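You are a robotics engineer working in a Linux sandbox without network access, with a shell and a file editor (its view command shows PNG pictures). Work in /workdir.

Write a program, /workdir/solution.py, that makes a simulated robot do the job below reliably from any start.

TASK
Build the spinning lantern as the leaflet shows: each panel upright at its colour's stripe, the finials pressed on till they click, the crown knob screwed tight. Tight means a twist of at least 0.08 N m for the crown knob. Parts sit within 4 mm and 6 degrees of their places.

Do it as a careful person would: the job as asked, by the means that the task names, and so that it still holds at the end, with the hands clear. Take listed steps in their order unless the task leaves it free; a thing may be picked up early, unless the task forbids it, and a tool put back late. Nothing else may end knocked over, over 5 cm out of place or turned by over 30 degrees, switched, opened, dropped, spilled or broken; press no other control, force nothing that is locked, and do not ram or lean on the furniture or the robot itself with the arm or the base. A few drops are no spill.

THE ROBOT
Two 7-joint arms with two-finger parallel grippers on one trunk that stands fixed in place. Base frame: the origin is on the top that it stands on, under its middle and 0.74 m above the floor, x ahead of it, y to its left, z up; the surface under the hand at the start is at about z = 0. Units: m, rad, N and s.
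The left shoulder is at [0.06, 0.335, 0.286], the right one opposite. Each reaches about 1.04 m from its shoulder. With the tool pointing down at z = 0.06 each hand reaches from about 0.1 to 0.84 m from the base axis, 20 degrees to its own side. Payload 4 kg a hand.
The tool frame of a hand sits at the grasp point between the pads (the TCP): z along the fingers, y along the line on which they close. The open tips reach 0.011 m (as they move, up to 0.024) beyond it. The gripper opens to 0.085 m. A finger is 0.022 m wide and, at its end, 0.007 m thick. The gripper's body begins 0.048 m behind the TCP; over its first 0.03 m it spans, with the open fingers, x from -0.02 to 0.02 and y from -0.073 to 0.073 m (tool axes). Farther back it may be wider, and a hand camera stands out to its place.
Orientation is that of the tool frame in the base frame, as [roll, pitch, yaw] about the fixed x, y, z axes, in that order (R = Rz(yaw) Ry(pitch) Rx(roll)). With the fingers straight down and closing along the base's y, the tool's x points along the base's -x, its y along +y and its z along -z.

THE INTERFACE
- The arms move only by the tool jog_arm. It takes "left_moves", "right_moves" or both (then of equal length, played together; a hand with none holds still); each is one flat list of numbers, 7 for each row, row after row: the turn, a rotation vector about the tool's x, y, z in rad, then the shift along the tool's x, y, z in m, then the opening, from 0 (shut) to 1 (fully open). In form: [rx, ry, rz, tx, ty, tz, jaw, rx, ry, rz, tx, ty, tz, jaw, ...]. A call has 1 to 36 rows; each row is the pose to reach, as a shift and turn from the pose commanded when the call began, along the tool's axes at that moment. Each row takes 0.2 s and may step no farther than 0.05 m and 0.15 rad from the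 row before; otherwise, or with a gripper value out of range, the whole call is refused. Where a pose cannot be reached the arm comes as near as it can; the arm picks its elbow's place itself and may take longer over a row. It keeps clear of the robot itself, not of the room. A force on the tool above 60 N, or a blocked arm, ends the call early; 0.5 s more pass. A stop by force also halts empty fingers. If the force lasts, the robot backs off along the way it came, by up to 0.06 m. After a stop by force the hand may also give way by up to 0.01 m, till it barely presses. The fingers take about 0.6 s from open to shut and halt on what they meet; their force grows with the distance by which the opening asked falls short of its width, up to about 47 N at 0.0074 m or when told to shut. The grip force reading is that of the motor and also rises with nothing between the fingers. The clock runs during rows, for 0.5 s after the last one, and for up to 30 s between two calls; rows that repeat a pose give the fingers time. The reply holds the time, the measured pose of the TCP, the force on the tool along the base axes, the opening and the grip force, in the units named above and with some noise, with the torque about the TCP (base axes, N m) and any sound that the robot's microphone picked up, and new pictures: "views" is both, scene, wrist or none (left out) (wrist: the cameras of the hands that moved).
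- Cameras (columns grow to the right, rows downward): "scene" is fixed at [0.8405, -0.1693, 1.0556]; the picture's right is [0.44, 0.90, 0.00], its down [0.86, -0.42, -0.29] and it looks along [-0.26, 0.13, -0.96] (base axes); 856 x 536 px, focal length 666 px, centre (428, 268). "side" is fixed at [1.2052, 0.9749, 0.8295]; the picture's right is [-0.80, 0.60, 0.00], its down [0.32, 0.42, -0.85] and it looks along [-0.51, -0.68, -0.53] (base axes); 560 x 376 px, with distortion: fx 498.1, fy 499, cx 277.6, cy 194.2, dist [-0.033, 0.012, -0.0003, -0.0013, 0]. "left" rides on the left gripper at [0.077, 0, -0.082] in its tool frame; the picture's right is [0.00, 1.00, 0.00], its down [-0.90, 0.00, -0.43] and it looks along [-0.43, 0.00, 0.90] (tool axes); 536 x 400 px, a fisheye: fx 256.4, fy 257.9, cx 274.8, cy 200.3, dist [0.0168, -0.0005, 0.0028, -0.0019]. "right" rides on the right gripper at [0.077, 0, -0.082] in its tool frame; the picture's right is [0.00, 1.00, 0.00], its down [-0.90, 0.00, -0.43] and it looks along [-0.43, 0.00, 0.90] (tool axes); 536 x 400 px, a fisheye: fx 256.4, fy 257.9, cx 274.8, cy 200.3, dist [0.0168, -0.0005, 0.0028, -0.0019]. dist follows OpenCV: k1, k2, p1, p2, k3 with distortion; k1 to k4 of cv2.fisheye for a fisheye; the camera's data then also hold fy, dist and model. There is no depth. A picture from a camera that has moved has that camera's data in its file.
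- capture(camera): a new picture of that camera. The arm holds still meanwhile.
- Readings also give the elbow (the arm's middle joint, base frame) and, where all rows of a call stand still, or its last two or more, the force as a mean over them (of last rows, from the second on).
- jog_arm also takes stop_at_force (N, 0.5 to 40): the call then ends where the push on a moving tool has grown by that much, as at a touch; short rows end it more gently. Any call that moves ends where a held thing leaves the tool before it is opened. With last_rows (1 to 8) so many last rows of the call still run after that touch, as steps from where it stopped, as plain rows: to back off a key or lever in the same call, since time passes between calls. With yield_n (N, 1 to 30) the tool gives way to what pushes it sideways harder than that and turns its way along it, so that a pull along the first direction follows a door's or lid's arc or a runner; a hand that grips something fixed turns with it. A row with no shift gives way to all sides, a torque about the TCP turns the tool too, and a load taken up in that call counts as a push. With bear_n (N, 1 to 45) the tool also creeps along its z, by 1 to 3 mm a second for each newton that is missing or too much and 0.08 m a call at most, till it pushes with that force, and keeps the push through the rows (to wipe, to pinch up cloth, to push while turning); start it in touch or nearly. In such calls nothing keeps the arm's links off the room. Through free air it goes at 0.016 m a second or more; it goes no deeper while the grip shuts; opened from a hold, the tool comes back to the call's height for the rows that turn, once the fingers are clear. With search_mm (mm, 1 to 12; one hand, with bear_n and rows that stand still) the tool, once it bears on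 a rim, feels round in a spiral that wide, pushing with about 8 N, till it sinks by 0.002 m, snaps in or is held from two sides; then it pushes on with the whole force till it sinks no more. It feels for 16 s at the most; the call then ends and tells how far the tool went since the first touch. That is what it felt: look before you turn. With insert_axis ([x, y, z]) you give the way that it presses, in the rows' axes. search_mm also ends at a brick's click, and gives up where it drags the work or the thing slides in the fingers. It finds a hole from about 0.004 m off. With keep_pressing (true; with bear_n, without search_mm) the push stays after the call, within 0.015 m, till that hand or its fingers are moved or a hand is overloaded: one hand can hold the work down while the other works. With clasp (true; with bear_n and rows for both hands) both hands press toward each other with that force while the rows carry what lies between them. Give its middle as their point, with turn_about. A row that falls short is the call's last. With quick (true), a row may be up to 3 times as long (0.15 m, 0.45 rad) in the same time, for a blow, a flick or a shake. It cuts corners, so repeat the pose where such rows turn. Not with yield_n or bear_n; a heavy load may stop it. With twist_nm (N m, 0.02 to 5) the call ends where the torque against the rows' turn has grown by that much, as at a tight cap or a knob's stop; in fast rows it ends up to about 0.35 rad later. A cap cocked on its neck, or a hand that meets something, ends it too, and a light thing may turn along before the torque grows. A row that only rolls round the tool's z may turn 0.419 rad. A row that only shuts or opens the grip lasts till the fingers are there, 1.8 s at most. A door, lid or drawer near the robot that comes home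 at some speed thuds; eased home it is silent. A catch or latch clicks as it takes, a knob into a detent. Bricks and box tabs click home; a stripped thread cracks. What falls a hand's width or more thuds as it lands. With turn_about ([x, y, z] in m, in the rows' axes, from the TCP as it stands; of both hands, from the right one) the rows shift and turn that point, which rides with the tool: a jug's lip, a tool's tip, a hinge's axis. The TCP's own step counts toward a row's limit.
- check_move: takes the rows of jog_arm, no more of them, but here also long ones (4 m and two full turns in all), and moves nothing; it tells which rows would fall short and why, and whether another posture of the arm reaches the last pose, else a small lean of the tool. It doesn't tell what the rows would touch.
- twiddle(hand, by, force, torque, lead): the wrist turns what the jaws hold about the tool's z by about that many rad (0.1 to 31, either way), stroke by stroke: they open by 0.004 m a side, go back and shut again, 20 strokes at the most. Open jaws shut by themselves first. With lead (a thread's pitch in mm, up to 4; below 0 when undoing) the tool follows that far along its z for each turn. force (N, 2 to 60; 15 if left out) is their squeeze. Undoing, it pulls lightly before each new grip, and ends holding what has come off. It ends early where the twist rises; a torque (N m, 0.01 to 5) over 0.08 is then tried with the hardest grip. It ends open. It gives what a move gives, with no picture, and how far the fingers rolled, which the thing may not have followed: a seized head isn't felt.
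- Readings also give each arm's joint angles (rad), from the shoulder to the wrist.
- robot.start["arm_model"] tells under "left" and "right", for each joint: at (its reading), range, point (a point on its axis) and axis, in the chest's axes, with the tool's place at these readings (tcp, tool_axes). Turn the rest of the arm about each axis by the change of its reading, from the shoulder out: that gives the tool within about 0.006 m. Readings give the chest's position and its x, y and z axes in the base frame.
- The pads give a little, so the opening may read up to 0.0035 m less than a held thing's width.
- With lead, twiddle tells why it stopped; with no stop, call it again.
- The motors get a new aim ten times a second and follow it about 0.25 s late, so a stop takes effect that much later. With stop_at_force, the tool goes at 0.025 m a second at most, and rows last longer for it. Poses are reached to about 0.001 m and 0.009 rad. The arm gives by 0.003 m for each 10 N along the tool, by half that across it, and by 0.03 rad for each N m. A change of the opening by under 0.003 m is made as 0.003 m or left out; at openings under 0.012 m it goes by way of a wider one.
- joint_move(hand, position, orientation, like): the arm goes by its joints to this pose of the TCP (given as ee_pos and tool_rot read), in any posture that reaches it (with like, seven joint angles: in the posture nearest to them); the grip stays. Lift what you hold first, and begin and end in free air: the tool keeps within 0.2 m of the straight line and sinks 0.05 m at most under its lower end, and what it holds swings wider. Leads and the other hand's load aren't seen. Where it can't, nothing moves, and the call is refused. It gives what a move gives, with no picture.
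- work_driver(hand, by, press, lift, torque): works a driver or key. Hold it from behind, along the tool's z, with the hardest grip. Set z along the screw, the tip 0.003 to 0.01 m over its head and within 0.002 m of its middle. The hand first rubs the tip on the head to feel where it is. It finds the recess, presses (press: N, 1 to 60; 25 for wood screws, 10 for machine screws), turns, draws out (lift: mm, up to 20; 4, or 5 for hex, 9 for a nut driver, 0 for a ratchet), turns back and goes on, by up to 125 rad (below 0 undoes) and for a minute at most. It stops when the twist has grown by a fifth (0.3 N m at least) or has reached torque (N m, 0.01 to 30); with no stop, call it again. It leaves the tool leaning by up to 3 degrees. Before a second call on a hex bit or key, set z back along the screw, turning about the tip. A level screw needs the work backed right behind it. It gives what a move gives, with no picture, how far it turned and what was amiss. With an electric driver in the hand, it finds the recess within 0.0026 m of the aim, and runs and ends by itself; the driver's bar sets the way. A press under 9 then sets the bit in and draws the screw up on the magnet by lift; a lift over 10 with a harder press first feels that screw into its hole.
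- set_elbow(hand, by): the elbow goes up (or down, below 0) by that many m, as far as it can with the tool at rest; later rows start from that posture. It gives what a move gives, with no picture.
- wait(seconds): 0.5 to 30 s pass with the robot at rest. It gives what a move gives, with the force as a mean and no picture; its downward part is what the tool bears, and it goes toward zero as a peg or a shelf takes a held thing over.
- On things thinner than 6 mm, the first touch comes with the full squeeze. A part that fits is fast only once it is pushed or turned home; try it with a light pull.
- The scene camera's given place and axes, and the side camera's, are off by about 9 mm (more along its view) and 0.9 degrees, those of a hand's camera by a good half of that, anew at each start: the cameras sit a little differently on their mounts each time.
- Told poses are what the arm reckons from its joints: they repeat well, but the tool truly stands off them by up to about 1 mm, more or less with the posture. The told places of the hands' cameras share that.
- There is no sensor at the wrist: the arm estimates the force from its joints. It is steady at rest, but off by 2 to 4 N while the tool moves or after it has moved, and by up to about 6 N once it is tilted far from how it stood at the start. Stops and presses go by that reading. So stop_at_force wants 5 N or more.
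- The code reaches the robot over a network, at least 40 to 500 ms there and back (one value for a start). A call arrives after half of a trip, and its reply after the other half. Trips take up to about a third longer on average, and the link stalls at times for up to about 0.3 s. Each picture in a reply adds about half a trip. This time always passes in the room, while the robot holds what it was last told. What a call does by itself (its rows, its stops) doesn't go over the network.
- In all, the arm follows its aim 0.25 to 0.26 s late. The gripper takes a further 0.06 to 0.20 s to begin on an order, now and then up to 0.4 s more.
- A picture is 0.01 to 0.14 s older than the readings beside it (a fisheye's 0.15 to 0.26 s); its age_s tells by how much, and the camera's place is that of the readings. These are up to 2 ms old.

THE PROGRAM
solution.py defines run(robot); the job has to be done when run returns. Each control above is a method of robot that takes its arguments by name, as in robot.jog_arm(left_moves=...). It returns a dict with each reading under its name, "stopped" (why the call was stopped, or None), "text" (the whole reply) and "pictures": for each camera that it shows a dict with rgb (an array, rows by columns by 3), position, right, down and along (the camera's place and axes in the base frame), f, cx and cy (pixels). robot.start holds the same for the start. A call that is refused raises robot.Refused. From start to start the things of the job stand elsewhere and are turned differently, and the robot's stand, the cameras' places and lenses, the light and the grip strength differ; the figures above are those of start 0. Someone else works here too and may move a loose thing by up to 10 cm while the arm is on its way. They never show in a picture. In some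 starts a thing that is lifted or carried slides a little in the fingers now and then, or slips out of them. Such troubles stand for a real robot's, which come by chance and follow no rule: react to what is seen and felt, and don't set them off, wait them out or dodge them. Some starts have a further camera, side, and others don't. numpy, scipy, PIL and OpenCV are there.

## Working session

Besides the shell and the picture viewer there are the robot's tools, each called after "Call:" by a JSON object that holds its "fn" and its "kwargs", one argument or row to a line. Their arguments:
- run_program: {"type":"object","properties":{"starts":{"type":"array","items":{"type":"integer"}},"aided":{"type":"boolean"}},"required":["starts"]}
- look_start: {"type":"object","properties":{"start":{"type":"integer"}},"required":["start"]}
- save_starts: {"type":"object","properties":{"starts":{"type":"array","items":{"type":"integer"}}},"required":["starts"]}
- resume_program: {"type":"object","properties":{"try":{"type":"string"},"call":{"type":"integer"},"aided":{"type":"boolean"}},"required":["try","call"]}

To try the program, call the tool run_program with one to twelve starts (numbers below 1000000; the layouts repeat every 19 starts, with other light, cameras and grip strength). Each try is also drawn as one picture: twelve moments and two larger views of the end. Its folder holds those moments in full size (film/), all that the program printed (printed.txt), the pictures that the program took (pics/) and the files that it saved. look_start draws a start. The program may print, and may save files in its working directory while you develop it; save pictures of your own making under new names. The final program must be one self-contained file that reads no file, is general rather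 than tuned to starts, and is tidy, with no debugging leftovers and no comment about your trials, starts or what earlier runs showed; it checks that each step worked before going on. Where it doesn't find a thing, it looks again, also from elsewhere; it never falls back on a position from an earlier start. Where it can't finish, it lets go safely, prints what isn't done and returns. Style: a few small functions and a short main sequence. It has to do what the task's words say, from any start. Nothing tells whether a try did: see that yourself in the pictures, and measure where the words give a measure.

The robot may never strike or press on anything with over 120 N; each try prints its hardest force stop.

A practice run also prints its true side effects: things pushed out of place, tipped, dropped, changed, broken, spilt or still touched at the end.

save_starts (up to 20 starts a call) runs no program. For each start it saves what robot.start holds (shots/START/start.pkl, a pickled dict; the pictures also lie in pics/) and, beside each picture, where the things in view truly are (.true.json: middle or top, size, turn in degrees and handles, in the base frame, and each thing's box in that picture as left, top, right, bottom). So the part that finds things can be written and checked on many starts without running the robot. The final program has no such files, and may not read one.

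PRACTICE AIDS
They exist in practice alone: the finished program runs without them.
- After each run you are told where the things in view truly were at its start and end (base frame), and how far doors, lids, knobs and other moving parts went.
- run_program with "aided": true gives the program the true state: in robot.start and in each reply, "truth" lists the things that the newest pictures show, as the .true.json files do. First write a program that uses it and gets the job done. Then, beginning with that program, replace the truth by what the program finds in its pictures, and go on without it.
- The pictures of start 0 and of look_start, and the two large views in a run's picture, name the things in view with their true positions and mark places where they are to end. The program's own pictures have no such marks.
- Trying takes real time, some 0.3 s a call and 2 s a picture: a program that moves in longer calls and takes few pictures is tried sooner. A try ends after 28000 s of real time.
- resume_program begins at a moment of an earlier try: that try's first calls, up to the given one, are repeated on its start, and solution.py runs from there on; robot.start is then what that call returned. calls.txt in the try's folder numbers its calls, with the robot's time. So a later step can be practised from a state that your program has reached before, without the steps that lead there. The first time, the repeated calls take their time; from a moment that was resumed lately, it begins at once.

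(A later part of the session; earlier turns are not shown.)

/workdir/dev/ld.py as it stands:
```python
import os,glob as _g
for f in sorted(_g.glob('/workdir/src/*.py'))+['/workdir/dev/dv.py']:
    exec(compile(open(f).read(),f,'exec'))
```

```bash
cd /workdir && cat src/f_plan.py
```

```text
# ---------------------------------------------------------------- planning a grip

PAD = 11 * MM  # half a finger's width
PINCH = 8 * MM  # from the finger tips to the middle of the grip
PLAY = 12 * MM  # by which the fingers open wider than a part
CROWDING = {0: 10, 2 * MM: 6, 4 * MM: 1.5, 8 * MM: 0.5, 14 * MM: 0.15}  # the cost of coming so near to another thing
AWKWARD = 8  # the cost from which a grip is not worth having
CARRY = 0.17  # the height at which a part passes over all others
BACK_OFF = 0.09  # how far a hand stands back before and after a part changes hands
ROCK = 18 * DEG  # from this tilt a small round part rocks onto its foot by itself


class Grip:
    """A hand's pose in a part's frame, the span of the part between its fingers, and what speaks against it.

    Where taking the part swings it into line, hold is the hand's pose in its frame afterwards; path leads to where the fingers shut."""

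    def __init__(self, pose, span, cost=0.0, opening=None, hold=None, sweep=()):
        self.pose, self.span, self.cost, self.path = pose, span, cost, [pose, *sweep]
        self.opening, self.hold = opening or span + PLAY, pose if hold is None else hold


class Plan:
    """Which arm takes a thing with which grip, and the thing's pose at the goal."""

    def __init__(self, cost, arm, thing, grip, goal=None):
        self.cost, self.arm, self.thing, self.grip, self.goal = cost, arm, thing, grip, goal


def cheapest(plans):
    return min(plans, key=lambda plan: plan.cost, default=None)


@cache
def hand_skin(opening):
    """Points on a hand that is open by so many mm, and the headroom that each of them needs."""
    points = skin(fingers(opening * MM), 4 * MM)
    return np.vstack([HAND_SKIN, points]), np.repeat([20 * MM, -0.5 * MM], [len(HAND_SKIN), len(points)])


class Rating:
    """Rates a hand's pose by the strain on the arm and by how near the open hand comes to other things.

    carry is the height to which the thing is lifted; at CARRY it is on its way to its seat.
    Behind a panel's seat there is just room for a finger, so the drum and its wheel don't count there."""

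    def __init__(self, bench, thing, carry):
        passed = [thing] + [other for other in bench.built if other.part in (DRUM, VANE) and thing.part.flat and carry == CARRY]
        self.reliefs, self.carry = [(bench.relief(margin, passed), cost) for margin, cost in CROWDING.items()], carry
        self.blocked = bench.blocked

    def __call__(self, arm, pose, grip):
        lifted, cost = raised(pose @ grip.path[-1], max(0, self.carry - pose[2, 3])), 0
        for step in grip.path:
            cost = cost if cost > 18 else max(cost, self.rate(arm, pose @ step, lifted, grip.opening))
        return cost

    def rate(self, arm, hand, lifted, opening):
        strain = max(arm.strain(hand), arm.strain(lifted))
        if strain > 20 or hand[2, 2] > 0.2:
            return strain + 30
        body, headroom = hand_skin(round(opening / MM))
        points = apply(hand, body)
        spots, heights = cells(points), points[:, 2] - headroom
        repeats = sum(np.linalg.norm((hand - old)[:3, 3]) < 0.02 and abs(hand[:3, 1] @ old[:3, 1]) > 0.95 for old in self.blocked)
        return strain + 3 * abs(hand[2, 1]) + 4 * repeats + sum(cost for relief, cost in self.reliefs if np.any(relief[spots] > heights))


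def crossing(arm, pose):
    """The cost of reaching over to the other arm's side."""
    return np.interp(pose[1, 3] * arm.side, (-0.45, -0.3, 0, 0.1), (10, 2, 0.2, 0))


def from_tips(tips, gap):
    """The pose of a hand that is open by the gap and points down the z of a frame between its finger tips."""
    return tips @ DOWN @ shift(z=-finger_reach(gap))


def grip_sets(part):
    """The proper grips, leaning about the line on which the fingers close, as lists that differ in their yaw alone. A deep grip is the safer one."""
    yaws = np.array([90, 270] if part.flat else range(0, 360, 90 if part is POST else 15)) * DEG
    for lean in np.array([0] if part is KNOB else [0, 10, -10, 20, -20, 30, -30, 40, -40]) * DEG:
        for aside, higher in product((21 * MM, -21 * MM), (0, 7 * MM, 19 * MM)) if part.flat else [(0, 0)]:
            tips = shift(aside - PINCH * np.sin(lean), 0, part.tips + higher + PAD * abs(np.sin(lean))) @ turn(y=lean)
            cost = (lean / (30 * DEG)) ** 2 * (1.3 if lean > 0 else 1) + 60 * higher
            yield yaws, [Grip(from_tips(turn(z=yaw) @ tips, part.width), part.width, cost) for yaw in yaws]


def plan_carry(bench, thing, goal):
    """The easiest way to bring a standing thing to the goal, or to a pose that looks the same."""
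    rate, period, plans = Rating(bench, thing, CARRY), thing.part.period, []
    for arm, (yaws, grips) in product(bench.arms, grip_sets(thing.part)):
        cost = grips[0].cost + crossing(arm, thing.pose)
        if not plans or cost < cheapest(plans).cost:
            take, put = (np.array([rate(arm, pose, grip) for grip in grips]) for pose in (thing.pose, goal))
            turns = yaws - yaws[:, None]
            costs = take[:, None] + put + (1000 * np.abs(wrap(turns, period)) if period else 0)
            first, last = np.unravel_index(costs.argmin(), costs.shape)
            plans.append(Plan(cost + costs.min(), arm, thing, grips[first], goal @ turn(z=turns[first, last])))
    return cheapest(plans)


def plan_watch(watcher, hands, target, load):
    """A pose from which a hand's camera sees a target and the other hand's load, best along the line on which that one's fingers close."""
    options = []
    for bearing, distance, height, side in product(np.arange(30, 151, 15) * DEG * watcher.side, (0.2, 0.24, 0.28), (0.15, 0.22), (1, -1)):
        out, height = np.array([np.cos(bearing), np.sin(bearing), 0]), height + max(0, 0.12 - target[2])
        for squint in np.array([33, 22, 11]) * DEG:
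            roll = turn(x=side * (np.arctan2(distance, height) - squint))
            pose = hand_pose(target + out * distance + UP * height, bearing - side * np.pi / 2) @ roll @ shift(-0.037, 0, 0.0815)
            camera = pose @ watcher.camera
            ray = unit(load.middle - camera[:3, 3])
            sight = np.interp(np.arccos(ray @ camera[:3, 2]) / DEG, (35, 50, 65), (0, 0.3, 1.5)) + np.interp(abs(ray @ hands[0][:3, 1]), (0.25, 0.5, 0.8), (4, 1, 0))
            options.append((watcher.strain(pose) + sight + 5 * np.hypot(distance, height) + np.interp(pose[0, 3], (0.33, 0.38), (5, 0)), pose))
    return min(options, key=lambda option: option[0] + np.interp(min(apart(option[1], hand) for hand in hands), (ROOM, 1.5 * ROOM), (20, 0)))[1]


# ---------------------------------------------------------------- planning for round parts that lie

def belly_down(pose):
    """A round part's pose, turned about its axis so that its x points up."""
    return pose @ turn(z=np.arctan2(pose[2, 1], pose[2, 0]))


def lying_grips(part, tilts, edges, cost=0.0):
    """Grips on a lying part, in its belly-down frame, with the wrist tilted toward its tip and the fingers' edge so far from its foot."""
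    for (tilt, edge), flip in product(zip(tilts, edges), QUARTERS[::2]):
        tips = shift(PAD * abs(np.sin(tilt)) - 7 * MM, 0, edge + PAD * np.cos(tilt)) @ turn(y=np.pi / 2 - tilt) @ flip
        yield Grip(from_tips(tips, part.width), part.width, cost)


def crosswise_grips(part):
    """Narrow grips from above on a lying part, at any angle to it, for where there is no room at its sides."""
    for yaw, aside in product(range(0, 360, 15), (0, 6 * MM, -6 * MM)):
        tips = shift(-7 * MM, 0, part.slices[0]) @ turn(y=np.pi / 2) @ turn(z=yaw * DEG)
        across = apply(inv(tips), part.bulk.points)[:, 1]
        span, cost = np.ptp(across), 4.5 + abs(np.sin(2 * yaw * DEG)) + 60 * abs(aside)
        yield Grip(from_tips(tips @ shift(aside, across.min() + span / 2), span), span, cost, span + 7 * MM)


def free_spots(bench, thing):
    """The nearest places on the boards with room for a part, else the place under it."""
    relief = bench.relief(24 * MM + thing.part.size.max() / 2, [thing])
    spots = np.array([(x, y, BOARD) for x in np.arange(0.46, 0.66, 0.03) for y in np.arange(-0.4, 0.55, 0.03)])
    spots = spots[(relief[cells(spots)] < BOARD + MM) & (cv2.erode(bench.ground, np.ones((25, 25)))[cells(spots)] > BOARD - MM)]
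    spots = spots[np.linalg.norm(spots - thing.middle, axis=1).argsort()[:12]]
    return [shift(*spot) for spot in spots] or [shift(*thing.middle[:2], bench.relief(2 * MM, [thing])[cells(thing.skin)].max())]


def plan_stand(bench, thing):
    """The easiest way to set a lying round part on its foot, or else to lay it down where that can be done."""
    part, rate, plans = thing.part, Rating(bench, thing, 0.05), []
    spots = free_spots(bench, thing)
    tipped = shift(x=-part.width / 2) @ turn(y=-ROCK) @ shift(x=part.width / 2)
    standing = [spot @ turn(z=yaw * DEG) @ tipped for spot in spots for yaw in range(0, 360, 30)]
    lying = [spot @ shift(z=part.width / 2) @ turn(z=-np.pi / 2) @ turn(y=-np.pi / 2) for spot in spots]
    tilts = np.array([22, 30, 38, 46]) * DEG
    edges = (2 * MM - (part.width / 2 - 7 * MM + 2 * PAD * np.sin(tilts)) * np.sin(ROCK)) / np.cos(ROCK)
    options = [(lying_grips(part, tilts, edges), standing), (crosswise_grips(part), lying)]
    options += [(lying_grips(part, np.arange(-30, 31, 15) * DEG, [edge] * 5, 2.5 + 100 * edge), lying) for edge in (-3 * MM, 2 * MM, 6 * MM)]
    for grips, goals in options:
        takes = [(grip.cost + crossing(arm, thing.pose) + rate(arm, thing.pose, grip), arm, grip) for grip, arm in product(grips, bench.arms)]
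        for take, arm, grip in sorted(takes, key=lambda take: take[0])[:4]:
            plans += [Plan(take + crossing(arm, goal) + rate(arm, goal, grip), arm, thing, grip, goal) for goal in goals]
    return cheapest(plans)


# ---------------------------------------------------------------- planning for long parts that have fallen

def edges(panel, places):
    """Frames at places along a panel's edges, with x out of its upper face and z outward, each with the panel's length behind it and a cost."""
    size = panel.part.size
    middle = QUARTERS[0 if panel.pose[2, 0] > 0 else 2] @ shift(z=size[2] / 2)
    for way, along in product(range(4), places):
        length = size[2 - way % 2]
        yield middle @ turn(x=way * np.pi / 2) @ shift(0, along * MM, length / 2), length, (0, 0.7, 1.4, 0.7)[way] + abs(along) / 100


def edge_grips(panel, slants):
    """Grips on a panel's edges. At a slant, one finger reaches under the edge and the other meets the upper face."""
    width = panel.part.width
    for (edge, _, cost), slant, depth, flip in product(edges(panel, (0, 30, -30)), slants, np.array([9, 14, 25]) * MM, QUARTERS[1::2]):
        hold = from_tips(edge @ shift(z=-depth) @ flip, width)
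        cost += 0.008 / depth + (slant / (55 * DEG)) ** 2 * max(1, 0.014 / depth) ** 2
        opening = 4 * MM + (width + 3 * MM + depth * np.sin(slant)) / np.cos(slant)
        tips = edge @ shift(x=-width / 2) @ turn(y=slant) @ shift(opening / 2 - 4 * MM, 0, -depth) @ flip
        if opening < 0.056:
            yield Grip(from_tips(tips, opening), width, cost, opening, hold) if slant else Grip(hold, width, cost)


def scoop_grips(panel):
    """Grips on an edge with little room under it: one finger tips the panel up about its far edge, and the hand then slides down over it."""
    width, places = panel.part.width, (0, 13, -13, 26, -26, 37, -37)
    ways = list(product((57 * DEG, 68 * DEG), (0, 30 * DEG, -30 * DEG), (2 * MM, 4 * MM, 7 * MM), QUARTERS[1::2]))
    for (edge, length, cost), (slant, skew, under, flip) in product(edges(panel, places), ways):
        opening = (under + width + 6 * MM) / np.cos(slant)
        lip = shift(-width / 2 - under, 0, 5 * MM + PAD * abs(np.sin(skew))) @ turn(x=skew) @ turn(y=slant)
        hand = from_tips(lip @ shift(x=opening / 2) @ flip, opening)
        hold = from_tips(edge @ shift(z=-20 * MM) @ turn(x=skew * np.cos(slant)) @ flip, width)
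        arc = [(length - 5 * MM * share, slant * share) for share in np.linspace(0, 1, 6)] + [(length - 20 * MM, slant)]
        sweep = [edge @ shift(radius * np.sin(angle), 0, radius * np.cos(angle) - length - 11 * MM) @ hand for radius, angle in arc]
        yield Grip(edge @ hand, width, cost + slant + 3 * abs(skew) + 0.006 / under, opening, hold, sweep)


def rod_grips(part):
    """Grips across the thick stretch of a post or spindle, with the fingers' corners so far past its axis."""
    span, heights, turns = (part.width, (55, 40, 70), 4) if part is POST else (10 * MM, (36, 24), 12)
    for yaw, lean, height, past in product(range(turns), (90, 70, 110, 50, 130), heights, np.array([4, 7.5, 14]) * MM):
        for sign in (1, -1):
            slope = sign * lean * DEG
            tips = turn(z=2 * np.pi * yaw / turns) @ shift(sign * (PAD * abs(np.cos(slope)) - past), 0, height * MM) @ turn(y=slope)
            yield Grip(from_tips(tips, span), span, 0.7 + 2 * np.cos(slope) ** 2 + abs(height - heights[0]) / 40 + 0.004 / past)


def makeshift_grips(thing, slants=(0,)):
    """All the grips that hold a long part, whether or not it can be fitted with them."""
    proper = [grip for _, grips in grip_sets(thing.part) for grip in grips]
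    return proper + list(edge_grips(thing, np.array(slants) * DEG) if thing.part.flat else rod_grips(thing.part))


def plan_salvage(bench, thing, pose):
    """The easiest grip on a fallen part that lies at the pose."""
    rate, fallen, plans = Rating(bench, thing, 0.1), Thing(thing.part, pose), []
    grips = makeshift_grips(fallen, (0, 25, 40, 50, 57)) + (list(scoop_grips(fallen)) if lies_flat(fallen, 25) else [])
    for grip, arm in product(sorted(grips, key=lambda grip: grip.cost), bench.arms):
        if not plans or grip.cost < plans[0].cost:
            plans = [cheapest(plans + [Plan(grip.cost + crossing(arm, pose) + rate(arm, pose, grip), arm, thing, grip)])]
    return plans[0]


def plan_drag(bench, thing):
    """How to drag a panel by a finger that presses it flat on a board, till an edge stands out where it can be gripped."""
    relief, firm = bench.relief(4 * MM, [thing]), cv2.erode(bench.ground, np.ones((13, 13))) > BOARD - MM
    spots = apply(thing.pose, [(0, y * MM, z * MM) for y in range(-42, 43, 6) for z in range(7, 99, 6)])
    spots = spots[firm[cells(spots)] & (spots[:, 2] > thing.middle[2] - MM)]
    if not len(spots):
        return None
    spot = spots[np.linalg.norm(spots - thing.middle, axis=1).argmin()] + UP * thing.part.width / 2
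    level, rate, plans = Thing(thing.part, laid(thing, np.full_like(relief, BOARD))), Rating(bench, thing, 0), []
    for bearing, distance in product(np.arange(0, 360, 45) * DEG, np.arange(0.025, 0.19, 0.025)):
        step = apply(turn(z=bearing), (distance, 0, 0))
        swept = np.vstack([level.skin + share * step for share in np.linspace(0, 1, 8)])
        swept = swept[thing.part.bulk.distance(apply(inv(level.pose), swept)) > 5 * MM]
        goal, overhang = shift(*step) @ level.pose, np.mean(bench.ground[cells(level.skin + step)] < MM)
        if overhang > 0.1 and firm[cells(np.array([level.middle, spot]) + step)].all() and np.all(relief[cells(swept)] < swept[:, 2] + 3 * MM):
            cost = plan_salvage(bench, thing, goal).cost + 8 * distance + 6 * sum(unit(step) @ snag > 0.9 for snag in bench.snags)
            for arm, yaw in product(bench.arms, range(0, 360, 45)):
                grip = Grip(inv(thing.pose) @ from_tips(shift(*spot) @ turn(z=yaw * DEG), 0), 0, opening=MM)
                ease = max(rate(arm, pose, grip) for pose in (thing.pose, shift(*step) @ thing.pose))
                plans.append(Plan(cost + ease + crossing(arm, goal), arm, thing, grip, goal))
    return cheapest(plans)


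def plan_fitting(bench, arm, goal):
    """How well the part in a hand can be brought to the goal as it is held."""
    part, grip, rate = arm.load.part, Grip(inv(arm.load.pose), arm.span), Rating(bench, arm.held, CARRY)
    depth = part.size[2] - apply(grip.pose, (0, 0, finger_reach(arm.span)))[2]
    cost = AWKWARD * (depth < 12 * MM or tilt_of(grip.pose @ DOWN) > 43 * DEG)
    goals = [goal @ turn(z=yaw) for yaw in np.arange(0, 6.2, part.period or 15 * DEG)]
    return cheapest(Plan(cost + rate(arm, goal, grip), arm, arm.held, grip, goal) for goal in goals)


def plan_handover(bench, giver, goal, meetings=None):
    """The other hand's grip on a held part, if it can be one that suits the goal, and the part's pose as it changes hands."""
    taker, held, rate = bench.other(giver), giver.held, Rating(bench, giver.held, 0)
    own, at_goal = Grip(inv(giver.load.pose), giver.span), Rating(bench, held, CARRY)
    options = [(AWKWARD + grip.cost, grip) for grip in makeshift_grips(held)]
    for _, grips in grip_sets(held.part):
        ease = min(at_goal(taker, goal, grip) for grip in grips)
        options += [(ease + grip.cost, grip) for grip in grips]
    fist = cKDTree(apply(own.pose, hand_skin(round(own.opening / MM))[0]))
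    roomy = (option for option in sorted(options, key=lambda option: option[0])
             if fist.query(apply(option[1].pose, hand_skin(round(option[1].opening / MM))[0]), distance_upper_bound=12 * MM)[0].min() > 12 * MM)
    meetings = meetings or [shift(0.52, bench.board[1, 3] + aside, 0.25) @ turn(x=-giver.side * lean * DEG) @ turn(z=yaw * DEG) @ DOWN @ giver.load.pose
                            for aside, lean, yaw in product((0.15, 0.25, 0.35), (15, 45, 75), range(0, 360, 45))]

    def effort(arm, pose, grip):
        hand = pose @ grip.pose
        return rate(arm, pose, grip) + arm.strain(hand @ shift(z=-BACK_OFF)) + 3 * max(0, hand[1, 2] * arm.side + 0.3) * (arm is taker)

    offers = [(effort(giver, pose, own), pose) for pose in meetings]
    return cheapest(Plan(cost + offer + effort(taker, pose, grip), taker, held, grip, pose) for cost, grip in islice(roomy, 60) for offer, pose in offers)
```

```bash
cd /workdir && cat src/g_job.py
```

```text
# ---------------------------------------------------------------- picking

class Slip(Exception):
    """A part has left the fingers."""


def check_hold(arm):
    if not arm.holds():
        raise Slip


def has_fallen(thing):
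    return thing.part.racked and is_tumbled(thing.part, thing.pose)


def sight(bench, arm, thing):
    """Looks whether a loose thing is still there, and refines its pose."""
    part, view = thing.part, arm.snap().behind(bench.near(thing))
    twist = 0.5 if part is POST else 20
    found = refit([view], part, thing.pose, rise=0.5, twist=twist)
    note_fit('sight', view, part, thing.pose, found)  #DBG
    if found.support < 0.5 or found.count < 20:
        return False
    both = refit([view] + thing.views, part, found.pose, (3, 2, 2), rise=0.5, twist=twist)
    note_fit('both', view, part, thing.pose, both)  #DBG
    still = np.linalg.norm(Thing(part, both.pose).middle - Thing(part, found.pose).middle) < 4 * MM and both.support > max(0.5, found.support - 0.2)
    pose, thing.views = (both.pose, thing.views + [view]) if still else (found.pose, [view])
    if not part.period:
        pose = belly_down(pose) if is_lying(thing.pose) else pose @ turn(z=yaw_of(inv(pose) @ thing.pose))
    bench.update(thing, pose)
    return True


def gripped(arm, part, pose, grip):
    """The load of a hand that was to grip a part at the pose. The fingers centre and square it, but only across the line on which they close."""
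    error = to_six(inv(arm.pose) @ pose @ grip.path[-1]) * (1, 0, 1, 0, 1, 0)
    return Thing(part, from_six(error) @ inv(grip.hold))


def reach_in(arm, clear, hand, grip):
    """Brings the open hand down by way of the clear pose, and on along the grip's path; tells whether it got there."""
    scoop = len(grip.path) > 1
    arm.feel((clear, 5 * MM), (raised(hand, -3 * MM * scoop), 5 * MM))
    if arm.pose[2, 3] - hand[2, 3] > 2.5 * MM:
        return False
    if scoop:
        arm.play(arm.through([arm.pose @ inv(grip.pose) @ step for step in grip.path[1:]], 8 * MM), stop_at_force=15)
    return True


def grab(bench, plan):
    """Grips the thing as planned and draws it steadily up; tells whether the hand has it."""
    arm, thing, part, grip = plan.arm, plan.thing, plan.thing.part, plan.grip
    hand, fallen = thing.pose @ grip.pose, has_fallen(thing)
    back = unit(UP - hand[2, 1] * hand[:3, 1])
    clear = shift(*back * (min(thing.skin[:, 2].max() - apply(hand, skin(fingers(grip.span)))[:, 2].min(), 0.06) + 20 * MM)) @ hand
    arm.move(at_least(clear, arm.aim) if fallen else clear)
    reached = reach_in(arm, clear, hand, grip)
    if reached and (arm.take(part, grip.span) or grip.hold is not grip.pose):
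        load = gripped(arm, part, thing.pose, grip)
        clear = at_least(raised(arm.aim, 0.03), raised(hand, 0.11)) if fallen else clear
        arm.move(clear, step=(4 if fallen else 8) * MM)
        if arm.holds():
            arm.load, arm.source = load, None if fallen else thing.pose
            bench.loose.remove(thing)
            return True
    log('  ! grab failed')  #DBG
    bench.blocked += [hand] * (fallen or not reached)
    arm.grip(grip.opening)
    arm.move(at_least(clear, raised(arm.aim, 0.01)), step=0.02)
    return False


def let_go(arm, away=np.zeros(3)):
    """Opens the fingers a little and draws them up off the part, keeping away from what is close behind it."""
    rise = arm.held.skin[:, 2].max() - apply(arm.pose, skin(fingers(arm.span)))[:, 2].min() + 25 * MM
    if away.any():
        arm.move(shift(*away * 0.8 * MM) @ arm.aim)
    arm.opening, arm.load = max(arm.span + (9.2 if arm.load.part.flat else 11) * MM, 12.2 * MM), None
    arm.grip(arm.opening)
    aside = shift(*away * 2 * MM) @ arm.aim
    arm.move(aside, raised(aside, rise), step=0.02)


def set_down(bench, arm, goal):
    """Sets the held part down outside the lantern."""
    part, hand = arm.load.part, goal @ inv(arm.load.pose)
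    bench.travel(arm, raised(hand, 0.02))
    check_hold(arm)
    arm.feel((raised(hand, 8 * MM), 5 * MM), (raised(hand, -4 * MM), 1.5 * MM), force=6)
    log('   stood at %.1f' % ((arm.pose - hand)[2, 3] * 1e3))  #DBG
    let_go(arm)
    if abs(tilt_of(goal) - ROCK) < DEG:
        goal = shift(*apply(goal, (-part.width / 2, 0, 0)) + unit(goal[:3, 0] * (1, 1, 0)) * part.width / 2)
    bench.loose.append(Thing(part, goal))


def put_back(bench, arm):
    """Sets the held part down where it stood, or else on a free spot as it hangs."""
    held = arm.held
    aside = shift(*free_spots(bench, held)[0][:3, 3] - (*held.middle[:2], held.skin[:, 2].min())) @ held.pose
    set_down(bench, arm, aside if arm.source is None else arm.source)


def drag(bench, plan):
    """Drags a panel that lies flat as planned, and finds it again."""
    arm, thing = plan.arm, plan.thing
    hand, step = thing.pose @ plan.grip.pose, (Thing(thing.part, plan.goal).middle - thing.middle) * (1, 1, 0)
    log('DRAG', arm.name, 'cost %.2f' % plan.cost, step * 1e3)  #DBG
    arm.opening = 0
    bench.travel(arm, raised(hand, 0.03))
    arm.feel((raised(hand, 6 * MM), 5 * MM), (raised(hand, -8 * MM), 1.5 * MM), force=6)
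    arm.play(arm.path(arm.aim, shift(*step + 6 * MM * unit(step)) @ arm.aim, 6 * MM), bear_n=6)
    arm.move(raised(arm.aim, 0.04))
    bench.loose.remove(thing)
    for after in bench.look_for(thing.part, thing.middle + step):
        if (after.middle - thing.middle) @ step < 0.4 * step @ step:
            bench.snags.append(unit(step))


def plan_pick(bench, things, goal):
    """Long parts that have fallen come first, as they may be in the way, and small ones that lie come last."""
    for thing in things:
        thing.pose = belly_down(thing.pose) if is_lying(thing.pose) and not thing.part.period else thing.pose
    return (cheapest(plan_salvage(bench, thing, thing.pose) for thing in things if has_fallen(thing))
            or cheapest(plan_carry(bench, thing, goal) for thing in things if not is_lying(thing.pose))
            or cheapest(plan_stand(bench, thing) for thing in things))


def pick(bench, part, goal):
    """Takes a part of the kind in the way that suits the goal, righting it first if it lies; gives the plan."""
    fresh = []
    for _ in range(20):
        plan = plan_pick(bench, [thing for thing in bench.loose if thing.part is part] or bench.look_for(part), goal)
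        if not plan:
            raise Trouble(f"no {part.name} was found")
        arm, thing = plan.arm, plan.thing
        log('PICK', part.name, arm.name, 'cost %.2f' % plan.cost, 'grip', s6(plan.grip.pose), 'open %.0f own %.1f' % (plan.grip.opening * 1e3, plan.grip.cost), 'hold', s6(plan.grip.hold), 'at', s6(thing.pose), 'goal', plan.goal is not None and s6(plan.goal))  #DBG
        if has_fallen(thing) and plan.cost > 1.5 * AWKWARD:
            dragging = plan_drag(bench, thing) if lies_flat(thing, 10) else None
            if dragging and dragging.cost < plan.cost - 1:
                drag(bench, dragging)
                continue
            if plan.cost > 3 * AWKWARD:
                raise Trouble(f"the {part.name} lies where it can't be gripped")
        arm.opening = plan.grip.opening
        bench.travel(arm, raised(thing.pose @ plan.grip.pose, 0.045 if is_lying(thing.pose) else part.size[2] - part.tips + 0.03))
        if not (sight(bench, arm, thing) or thing in fresh) or not grab(bench, plan):
            log('  ! not sighted or grabbed')  #DBG
            bench.loose.remove(thing)
            fresh = bench.look_for(part, thing.middle)
        elif has_fallen(thing):
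            return regrip(bench, arm, goal)
        elif is_lying(thing.pose):
            set_down(bench, arm, plan.goal)
        else:
            return plan
    raise Trouble(f"the {part.name} could not be picked up")


# ---------------------------------------------------------------- passing a fallen part from hand to hand

def find_load(bench, arm):
    """Has the other hand look how a part sits in the fingers, from a rough guess."""
    watcher, held = bench.other(arm), arm.held
    bench.travel(watcher, plan_watch(watcher, [arm.aim], held.middle, held))
    views = [bench.snap(eye).behind(bench.loose + bench.built) for eye in (arm, watcher)]
    check_hold(arm)
    pads = arm.pose @ shift(z=finger_reach(arm.gap) - PINCH)
    starts = [pads @ shift(aside, 0, out) @ turn(y=swing * DEG) @ inv(pads) @ held.pose
              for aside, out, swing in product((0, -0.012, 0.012), (0, 0.012), (0, -8, 8, -18, 18, -30, 30, -42, 42, -54, 54))]
    best = max((fit(views, held.part.solids, start, (6, 0.5, 6, 1, 6, 1), (10, 7, 4, 3), pads) for start in starts), key=lambda found: found.support)
    found = fit(views, held.part.solids, right_way_up(views[1:], held.part, best.pose), (3, 0.5, 3, 1, 3, 1), (3, 2, 2), pads)
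    for view in views: note_fit('shown', view, held.part, held.pose, found)  #DBG
    log('   in hand change', s6(inv(pads) @ found.pose @ inv(held.pose) @ pads))  #DBG
    if found.support > 0.35:
        arm.load.pose = inv(arm.pose) @ found.pose


def hand_over(bench, giver, plan):
    """Passes the load to the other hand; gives the arm that has it afterwards."""
    taker, held = plan.arm, giver.held
    hand, taker.opening = held.pose @ plan.grip.pose, plan.grip.opening + 4 * MM
    log('HANDOVER to', taker.name, 'cost %.2f' % plan.cost, 'grip', s6(plan.grip.pose), 'hand', s6(hand @ DOWN))  #DBG
    bench.travel(taker, hand @ shift(z=-BACK_OFF - 0.01))
    taker.move(hand @ shift(z=-0.07))
    if not taker.play(taker.path(taker.aim, hand, 5 * MM), stop_at_force=8) and taker.take(held.part, plan.grip.span):
        taker.load, taker.source, giver.load = gripped(taker, held.part, held.pose, plan.grip), None, None
        giver, taker = taker, giver
    taker.grip(taker.span + PLAY)
    taker.move(taker.aim @ shift(z=-BACK_OFF), step=0.015)
    check_hold(giver)
    return giver


def regrip(bench, arm, goal):
    """Passes a part that was picked up anyhow from hand to hand, till one holds it as the goal needs; gives the plan."""
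    for _ in range(5):
        plan = plan_handover(bench, arm, goal)
        bench.travel(arm, plan.goal @ inv(arm.load.pose))
        check_hold(arm)
        find_load(bench, arm)
        if plan_fitting(bench, arm, goal).cost > AWKWARD:
            plan = plan_handover(bench, arm, goal, [arm.held.pose])
            arm = hand_over(bench, arm, plan) if plan.cost < 2 * AWKWARD else arm
        plan = plan_fitting(bench, arm, goal)
        log('   fitting cost %.2f' % plan.cost)  #DBG
        if plan.cost <= AWKWARD:
            return plan
    raise Trouble(f"the {plan.thing.part.name} could not be taken the right way up")


# ---------------------------------------------------------------- measuring at the lantern

def needs_watcher(part):
    """Tells whether the part stands so far out of the fingers that the other hand's camera can see how it hangs."""
    return part.size.max() > 0.05


def look(bench, arm, watched):
    """The hands' pictures of the lantern. The first updates its pose, and the other is brought in line with that."""
    base = inv(bench.plinth.pose)
    model = [Solid(apply(base @ thing.pose, solid.points), solid.tint) for thing in bench.built for solid in thing.part.solids]
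    views, lined_up = [], []
    for eye in [arm, bench.other(arm)][:1 + watched]:
        view = bench.snap(eye)
        views.append(view.behind(bench.loose + bench.doubtful + ([arm.held] if arm.load else [])))
        found = fit([view], model, shift(*bench.plinth.pose[:2, 3]) @ turn(z=yaw_of(bench.plinth.pose)), (2, 2, 0.3, 0.05, 0.05, 1.5))
        note_fit('lantern', view, PLINTH, bench.plinth.pose, found)  #DBG
        if found.support > 0.4 and found.count > 60:
            if lined_up:
                view.pose = bench.plinth.pose @ inv(found.pose) @ view.pose
            else:
                bench.move_lantern(found.pose)
            lined_up.append(view)
    if not lined_up:
        follow_plinth(bench, views)
    return views


def follow_plinth(bench, views):
    """Finds the plinth again after it has been moved."""
    places = likely_places(views, PLINTH, around(bench.plinth.middle, 0.14), 2)
    found = max((refit(views, PLINTH, place, (14, 12, 8, 6, 4, 3, 2)) for place in places), key=lambda found: found.support, default=None)
    log('  ! lantern not seen', found and (s6(found.pose), found.support, found.count))  #DBG
    if found and found.support > 0.5 and found.count > 100:
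        bench.move_lantern(found.pose)


def fit_load(bench, arm, views):
    """Finds how the part sits in the fingers, and tells whether it could: it may have slid and swung, and a panel stood aside in its slot."""
    part, pose = arm.load.part, arm.held.pose
    views = [view.behind(bench.built) for view in views]
    pads = upright(arm.pose @ shift(z=finger_reach(arm.gap) - PINCH))
    slack = np.array((0.4, 0.4, 2, 0.4, 2, 0.4) if needs_watcher(part) else (0.15, 0.4, 2, 0.4, 0.8, 0.4))

    def best_of(changes, start):
        """The best fit after one of the changes about the pads; the first is favoured."""
        fits = [fit(views, part.solids, pads @ change @ inv(pads) @ start, 1.4 * slack, (6, 4, 3), pads) for change in changes]
        log('   supports %.2f %.2f' % (fits[0].support, max(f.support for f in fits)))  #DBG
        return max(fits, key=lambda found: found.support + 0.03 * (found is fits[0])).pose

    drops, swings = np.arange(0, part.size[2] - part.tips, 6 * MM), (0, -5, 5, -11, 11) if part.racked else (0,)
    rough = best_of([shift(z=drop) @ turn(y=swing * DEG) for drop, swing in product(drops, swings)], pose)
    if part.flat:
        rough = best_of([shift(x=aside * MM) for aside in sorted(range(-24, 25, 4), key=abs)], rough)
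    found = fit(views, part.solids, rough, slack, (3, 2, 2), pads)
    for view in views: note_fit('load', view, part, pose, found)  #DBG
    log('   in hand change', s6(inv(pads) @ found.pose @ inv(pose) @ pads))  #DBG
    if found.support > 0.35:
        arm.load.pose = inv(arm.pose) @ found.pose
    return found.support > 0.35


def host_offset(bench, arm, views, seat):
    """How far the tops of the seat's hosts stand off their places."""
    offsets = []
    for host in (host.thing for host in seat.hosts):
        top, screens = (0, 0, host.part.size[2]), bench.near(host) + [arm.held]
        found = fit([view.behind(screens) for view in views], host.part.solids, host.pose, (0.8, 0.8, 0.3, 0.7, 0.7, 2), (6, 4, 3, 2, 2))
        for view in views: note_fit('host', view, host.part, host.pose, found)  #DBG
        offsets.append((apply(found.pose, top) - apply(host.pose, top)) * (found.support > 0.4 and found.count > 15))
    log('   offsets', (np.array(offsets) * 1e3).round(1).tolist())  #DBG
    return np.mean(offsets, axis=0) * (1, 1, 0) if offsets else np.zeros(3)


def is_seated(thing, pose):
    """Tells whether a thing that was found at the pose is where it belongs."""
    error = inv(thing.pose) @ pose
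    return np.linalg.norm(error[:3, 3]) < 3.5 * MM and tilt_of(error) < 5 * DEG


def shows_seated(bench, views, thing):
    found = fit([view.behind(bench.near(thing)) for view in views], thing.part.solids, thing.pose, (1.5, 1.5, 1.5, 1.5, 1.5, 2))
    for view in views: note_fit('placed', view, thing.part, thing.pose, found)  #DBG
    return found.support > 0.4 and found.count > 12 and is_seated(thing, found.pose)


# ---------------------------------------------------------------- placing

NUDGES = [np.zeros(3)] * 2 + [apply(turn(z=(start + way) * DEG), (radius * MM, 0, 0)) for radius, start in ((1.2, 0), (2.1, 30)) for way in (0, 180, 60, 240, 120, 300)]
THREAD, PITCH = 5.8 * MM, 1 * MM  # how far the knob goes down its thread, in all and in one turn
THREAD_TURN = 2 * np.pi * THREAD / PITCH


class Seat:
    """A part's place on the plinth. entry is how far above it the part meets what guides it: the hosts, or else the plinth."""

    def __init__(self, part, pose, entry, hosts=()):
        self.part, self.pose, self.entry, self.hosts, self.thing = part, pose, entry * MM, hosts, None


def post_watcher(bench, arm, seat, home):
    """Brings the free hand's camera to bear on the mouth of the seat, if there is a way."""
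    watcher, mouth = bench.other(arm), apply(bench.plinth.pose @ seat.pose, (0, 0, seat.entry + 0.01))
    with suppress(Trouble):
        bench.travel(watcher, plan_watch(watcher, [arm.aim, raised(home, seat.entry), home], mouth, arm.held))


def lower(arm, home, entry, offset):
    """Lowers the part through the mouth of its seat, which stands off by the offset, till it touches down."""
    mouth = shift(*offset) @ raised(home, entry)
    level = max(arm.aim[2, 3], mouth[2, 3] + 16 * MM)
    arm.move(*[raised(pose, level - pose[2, 3]) for pose in (arm.aim, mouth)], raised(mouth, 16 * MM))
    arm.feel((raised(mouth, 6 * MM), 5 * MM), (raised(mouth, -6 * MM), 2 * MM), (raised(home, 5 * MM), 5 * MM), (raised(home, -7 * MM), 2 * MM))
    log('   height %.1f' % ((arm.pose - home)[2, 3] * 1e3), 'lateral', (arm.pose - home)[:2, 3] * 1e3)  #DBG
    check_hold(arm)


def insert(bench, plan, seat):
    """Brings the held part into its seat; tells whether it sits there.

    It draws the part back and measures anew when it catches, and takes a new grip on a long one that has swung in the fingers."""
    arm, spot, watched = plan.arm, inv(bench.plinth.pose) @ plan.goal, needs_watcher(seat.part)

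    def home():
        return bench.plinth.pose @ spot @ inv(arm.load.pose)

    def is_home():
        return (arm.pose - home())[2, 3] < min(3 * MM, seat.entry / 2)

    for nudge in NUDGES:
        bench.travel(arm, shift(*unit(home()[:3, 0] * (1, 1, 0)) * -0.035) @ raised(home(), seat.entry + 0.02))
        check_hold(arm)
        if watched:
            post_watcher(bench, arm, seat, home())
        views = look(bench, arm, watched)
        check_hold(arm)
        if not fit_load(bench, arm, views) and seat.part.racked:
            log('  ! hold lost')  #DBG
            plan = regrip(bench, arm, bench.plinth.pose @ seat.pose)
            arm, spot = plan.arm, inv(bench.plinth.pose) @ plan.goal
            continue
        arm.heard = ""
        lower(arm, home(), seat.entry, host_offset(bench, arm, views, seat) + nudge)
        if watched and not is_home():
            fit_load(bench, arm, look(bench, arm, watched))
            log('  ! caught; now height %.1f' % ((arm.pose - home())[2, 3] * 1e3))  #DBG
        if is_home():
            return True
        arm.move(raised(arm.aim, max(0, (home() - arm.aim)[2, 3] + seat.entry) + 16 * MM), step=8 * MM)
    return False


def click_finial(arm, finial):
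    """Presses on the finial's tip with the shut fingers, harder each time, till it clicks."""
    arm.grip(0)
    tip = apply(finial.pose, (0, 0, FINIAL.size[2]))
    hand = shift(*(tip - apply(arm.aim, (0, 0, finger_reach(0))))) @ arm.aim
    inward = unit((arm.shoulder - tip) * (1, 1, 0))
    for forces in ((16, 24, 32, 40), (40, 15)):
        if "snap" not in arm.heard:
            arm.move(raised(hand, 8 * MM))
            arm.feel((raised(hand, -6 * MM), 2 * MM))
            log('   tip at %.1f' % ((arm.pose - hand)[2, 3] * 1e3))  #DBG
        for force in forces:
            if "snap" not in arm.heard:
                arm.feel((shift(*(0.15 * inward - UP) * 0.04) @ arm.aim, 2.5 * MM), force=force)
    arm.move(raised(hand, 25 * MM))
    finial.pose = raised(finial.pose, -1.3 * MM)
    return "snap" in arm.heard


def screw_knob(bench, arm):
    """Turns the knob down its thread, with a new grip when the old one is shallow; tells whether it came tight near the thread's end."""
    foot, rolled, reason = arm.held.pose[:3, 3], 0, ""
    for _ in range(6):
        tips = foot + UP * (KNOB.tips - THREAD * min(1, rolled / THREAD_TURN))
        hand = shift(*tips - apply(arm.aim, (0, 0, finger_reach(KNOB.width)))) @ arm.aim
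        if reason or (arm.aim - hand)[2, 3] > 4 * MM:
            arm.grip(KNOB.width + PLAY)
            arm.feel((hand, 2 * MM))
            arm.take(KNOB, KNOB.width)
            check_hold(arm)
        reply = bench.robot.twiddle(hand=arm.name, by=31, force=30, torque=0.13, lead=PITCH / MM)
        reason, rolled = arm.read(reply), rolled + reply["fingers rolled"]
        arm.aim, arm.opening = arm.pose, arm.gap
        st(arm, 'twiddle', True)  #DBG
        if "torque" in reason:
            return rolled > THREAD_TURN / 2
    return False


def confirm(bench, arm, thing):
    """Looks whether a thing sits in its place under the hand, if need be from two more sides."""
    if np.linalg.norm(arm.pose[:2, 3] - thing.middle[:2]) > 0.08:
        return False
    for aside in (None, 0.05, -0.1):
        if aside:
            bench.travel(arm, raised(upright(arm.aim), 0.01) @ shift(y=aside))
        if shows_seated(bench, look(bench, arm, needs_watcher(thing.part)), thing):
            return True
    log('  ! not confirmed')  #DBG
    return False


def is_in_place(bench, arm, thing, felt):
    """Tells whether a part that the hand has let go sits in its place. If that can't be seen, and it lies nowhere else, the feel counts."""
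    spot, bench.doubtful = arm.pose[:3, 3], [thing]
    seen = confirm(bench, arm, thing)
    strays = [] if seen else bench.look_for(thing.part, spot)
    bench.doubtful = []
    for stray in strays:
        if is_seated(thing, stray.pose):
            bench.loose.remove(stray)
            return True
    return seen or (felt and not strays)


def centre_vane(bench, vane):
    """A brush of the fingers can leave the spindle leaning in its hole; this draws it upright by the vane wheel's hub."""
    for _ in range(3):
        plan = plan_carry(bench, vane, vane.pose)
        arm, arm.opening = plan.arm, plan.grip.opening
        bench.travel(arm, raised(vane.pose @ plan.grip.pose, 0.07))
        view = look(bench, arm, watched=False)[0].behind(bench.near(vane))
        found = fit([view], VANE.solids, vane.pose, (5, 5, 0.3, 1, 1, 1), (12, 9, 6, 4, 3, 2, 2))
        note_fit('vane', view, VANE, vane.pose, found)  #DBG
        offset, hand = (found.pose - vane.pose)[:2, 3], vane.pose @ plan.grip.pose
        if found.support < 0.4 or np.linalg.norm(offset) < 2.5 * MM:
            return
        arm.move(shift(*offset, 0.03) @ hand)
        if not arm.feel((shift(*offset) @ hand, 5 * MM)) and arm.take(VANE, VANE.width):
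            arm.move(hand, step=2 * MM)
        arm.grip(plan.grip.opening)
        arm.move(raised(arm.aim, 0.04), step=0.02)
    print("Not done: the spindle leans")


def mount(bench, seat):
    """Fetches a part for the seat and fits it, beginning again if it slips out or won't go in."""
    save_state(bench, seat)  #DBG
    part = seat.part
    for _ in range(5):
        fast = False
        try:
            inserted = insert(bench, pick(bench, part, bench.plinth.pose @ seat.pose), seat)
            arm = bench.carrier
            if not inserted:
                log('  ! put back')  #DBG
                put_back(bench, arm)
                continue
            fast = part is not KNOB or screw_knob(bench, arm)
            let_go(arm, (bench.plinth.pose @ seat.pose)[:3, 0] * part.flat)
        except Slip:
            arm = bench.carrier
            log('SLIP', part.name, s6(arm.pose))  #DBG
            arm.load = None
            arm.grip(arm.span + PLAY)
        screwed = part is KNOB and fast
        thing = Thing(part, raised(bench.plinth.pose @ seat.pose, -THREAD * screwed))
        if screwed or is_in_place(bench, arm, thing, fast):
            seat.thing = thing
            bench.built.append(thing)
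            if part is FINIAL and not click_finial(arm, thing):
                print("Not done: a finial did not click")
            if part is KNOB and not fast:
                print("Not done: the crown knob is not tight")
            return
    raise Trouble(f"the {part.name} could not be fitted")


# ---------------------------------------------------------------- the leaflet

def leaflet(bench):
    """The seats in the leaflet's order; of like parts, the one farthest from the left shoulder comes first."""
    corners = sorted(CORNERS, key=lambda corner: -np.linalg.norm(apply(bench.plinth.pose, np.r_[corner, 0] * MM) - bench.arms[1].shoulder))
    lights = [Seat(LIGHT, shift(x * MM, 0, 18 * MM), 8) for x in (28, -28)]
    spindle = Seat(SPINDLE, shift(z=8.5 * MM), 17.5)
    drum = Seat(DRUM, shift(z=71 * MM), 56.5, [spindle])
    vane = Seat(VANE, shift(z=111 * MM), 16.5, [drum])
    posts = [Seat(POST, shift(x * MM, y * MM, 10 * MM), 16) for x, y in corners]
    panels = [Seat(part, STRIPES[tint] @ shift(55 * MM, 0, 26 * MM), 110.5, [post for post in posts if post.pose[:3, 3] @ STRIPES[tint][:3, 0] > 0])
              for tint, part in PANELS.items()]
    roof = Seat(ROOF, shift(z=136.3 * MM), 16, posts)
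    finials = [Seat(FINIAL, raised(post.pose, 132.5 * MM), 10, [post]) for post in posts]
    return [*lights, spindle, drum, vane, *posts, *panels, roof, *finials, Seat(KNOB, shift(z=156.2 * MM + THREAD), 4.3, [roof])]


def build(bench):
    bench.survey()
    for seat in leaflet(bench):
        if seat.part is ROOF:
            centre_vane(bench, next(thing for thing in bench.built if thing.part is VANE))
        mount(bench, seat)


def clear_hands(bench):
    for arm in bench.arms:
        if arm.load:
            with suppress(Slip):
                put_back(bench, arm)
            arm.load = None
    bench.park()


def run(robot):
    bench = Bench(robot)
    for job in (build, clear_hands):
        try:
            job(bench)
        except (Trouble, robot.Refused) as trouble:
            print("Not done:", trouble)
```

```bash
cd /workdir && (time python3 dev/mock.py 16:50 9 20) 2>&1 | tail -20 | cut -c1-200
```

```text
   cpu 0.32   watch left [565. 206. 241.] strain 0.02 room 79 along 1.00 wrist y 0.42
blue panel cpu 5.8 sim 39
   cpu 0.30   watch left [582. 294. 234.] strain 0.06 room 79 along 0.34 wrist y 0.47
green panel cpu 6.1 sim 35
   cpu 0.31   watch left [567. 316. 241.] strain 0.02 room 79 along 1.00 wrist y 0.53
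yellow panel cpu 6.9 sim 35
   cpu 0.27   watch left [439. 218. 288.] strain 0.13 room 74 along 0.78 wrist y 0.26
red panel cpu 7.3 sim 44
   cpu 0.31   watch right [470. -99. 246.] strain 0.00 room 75 along 0.98 wrist y -0.27
roof frame cpu 4.1 sim 35
finial cpu 3.9 sim 36
finial cpu 4.0 sim 35
finial cpu 4.6 sim 60
finial cpu 4.6 sim 78
crown knob cpu 3.6 sim 72

real	0m45.814s
user	0m51.649s
sys	0m0.445s
```

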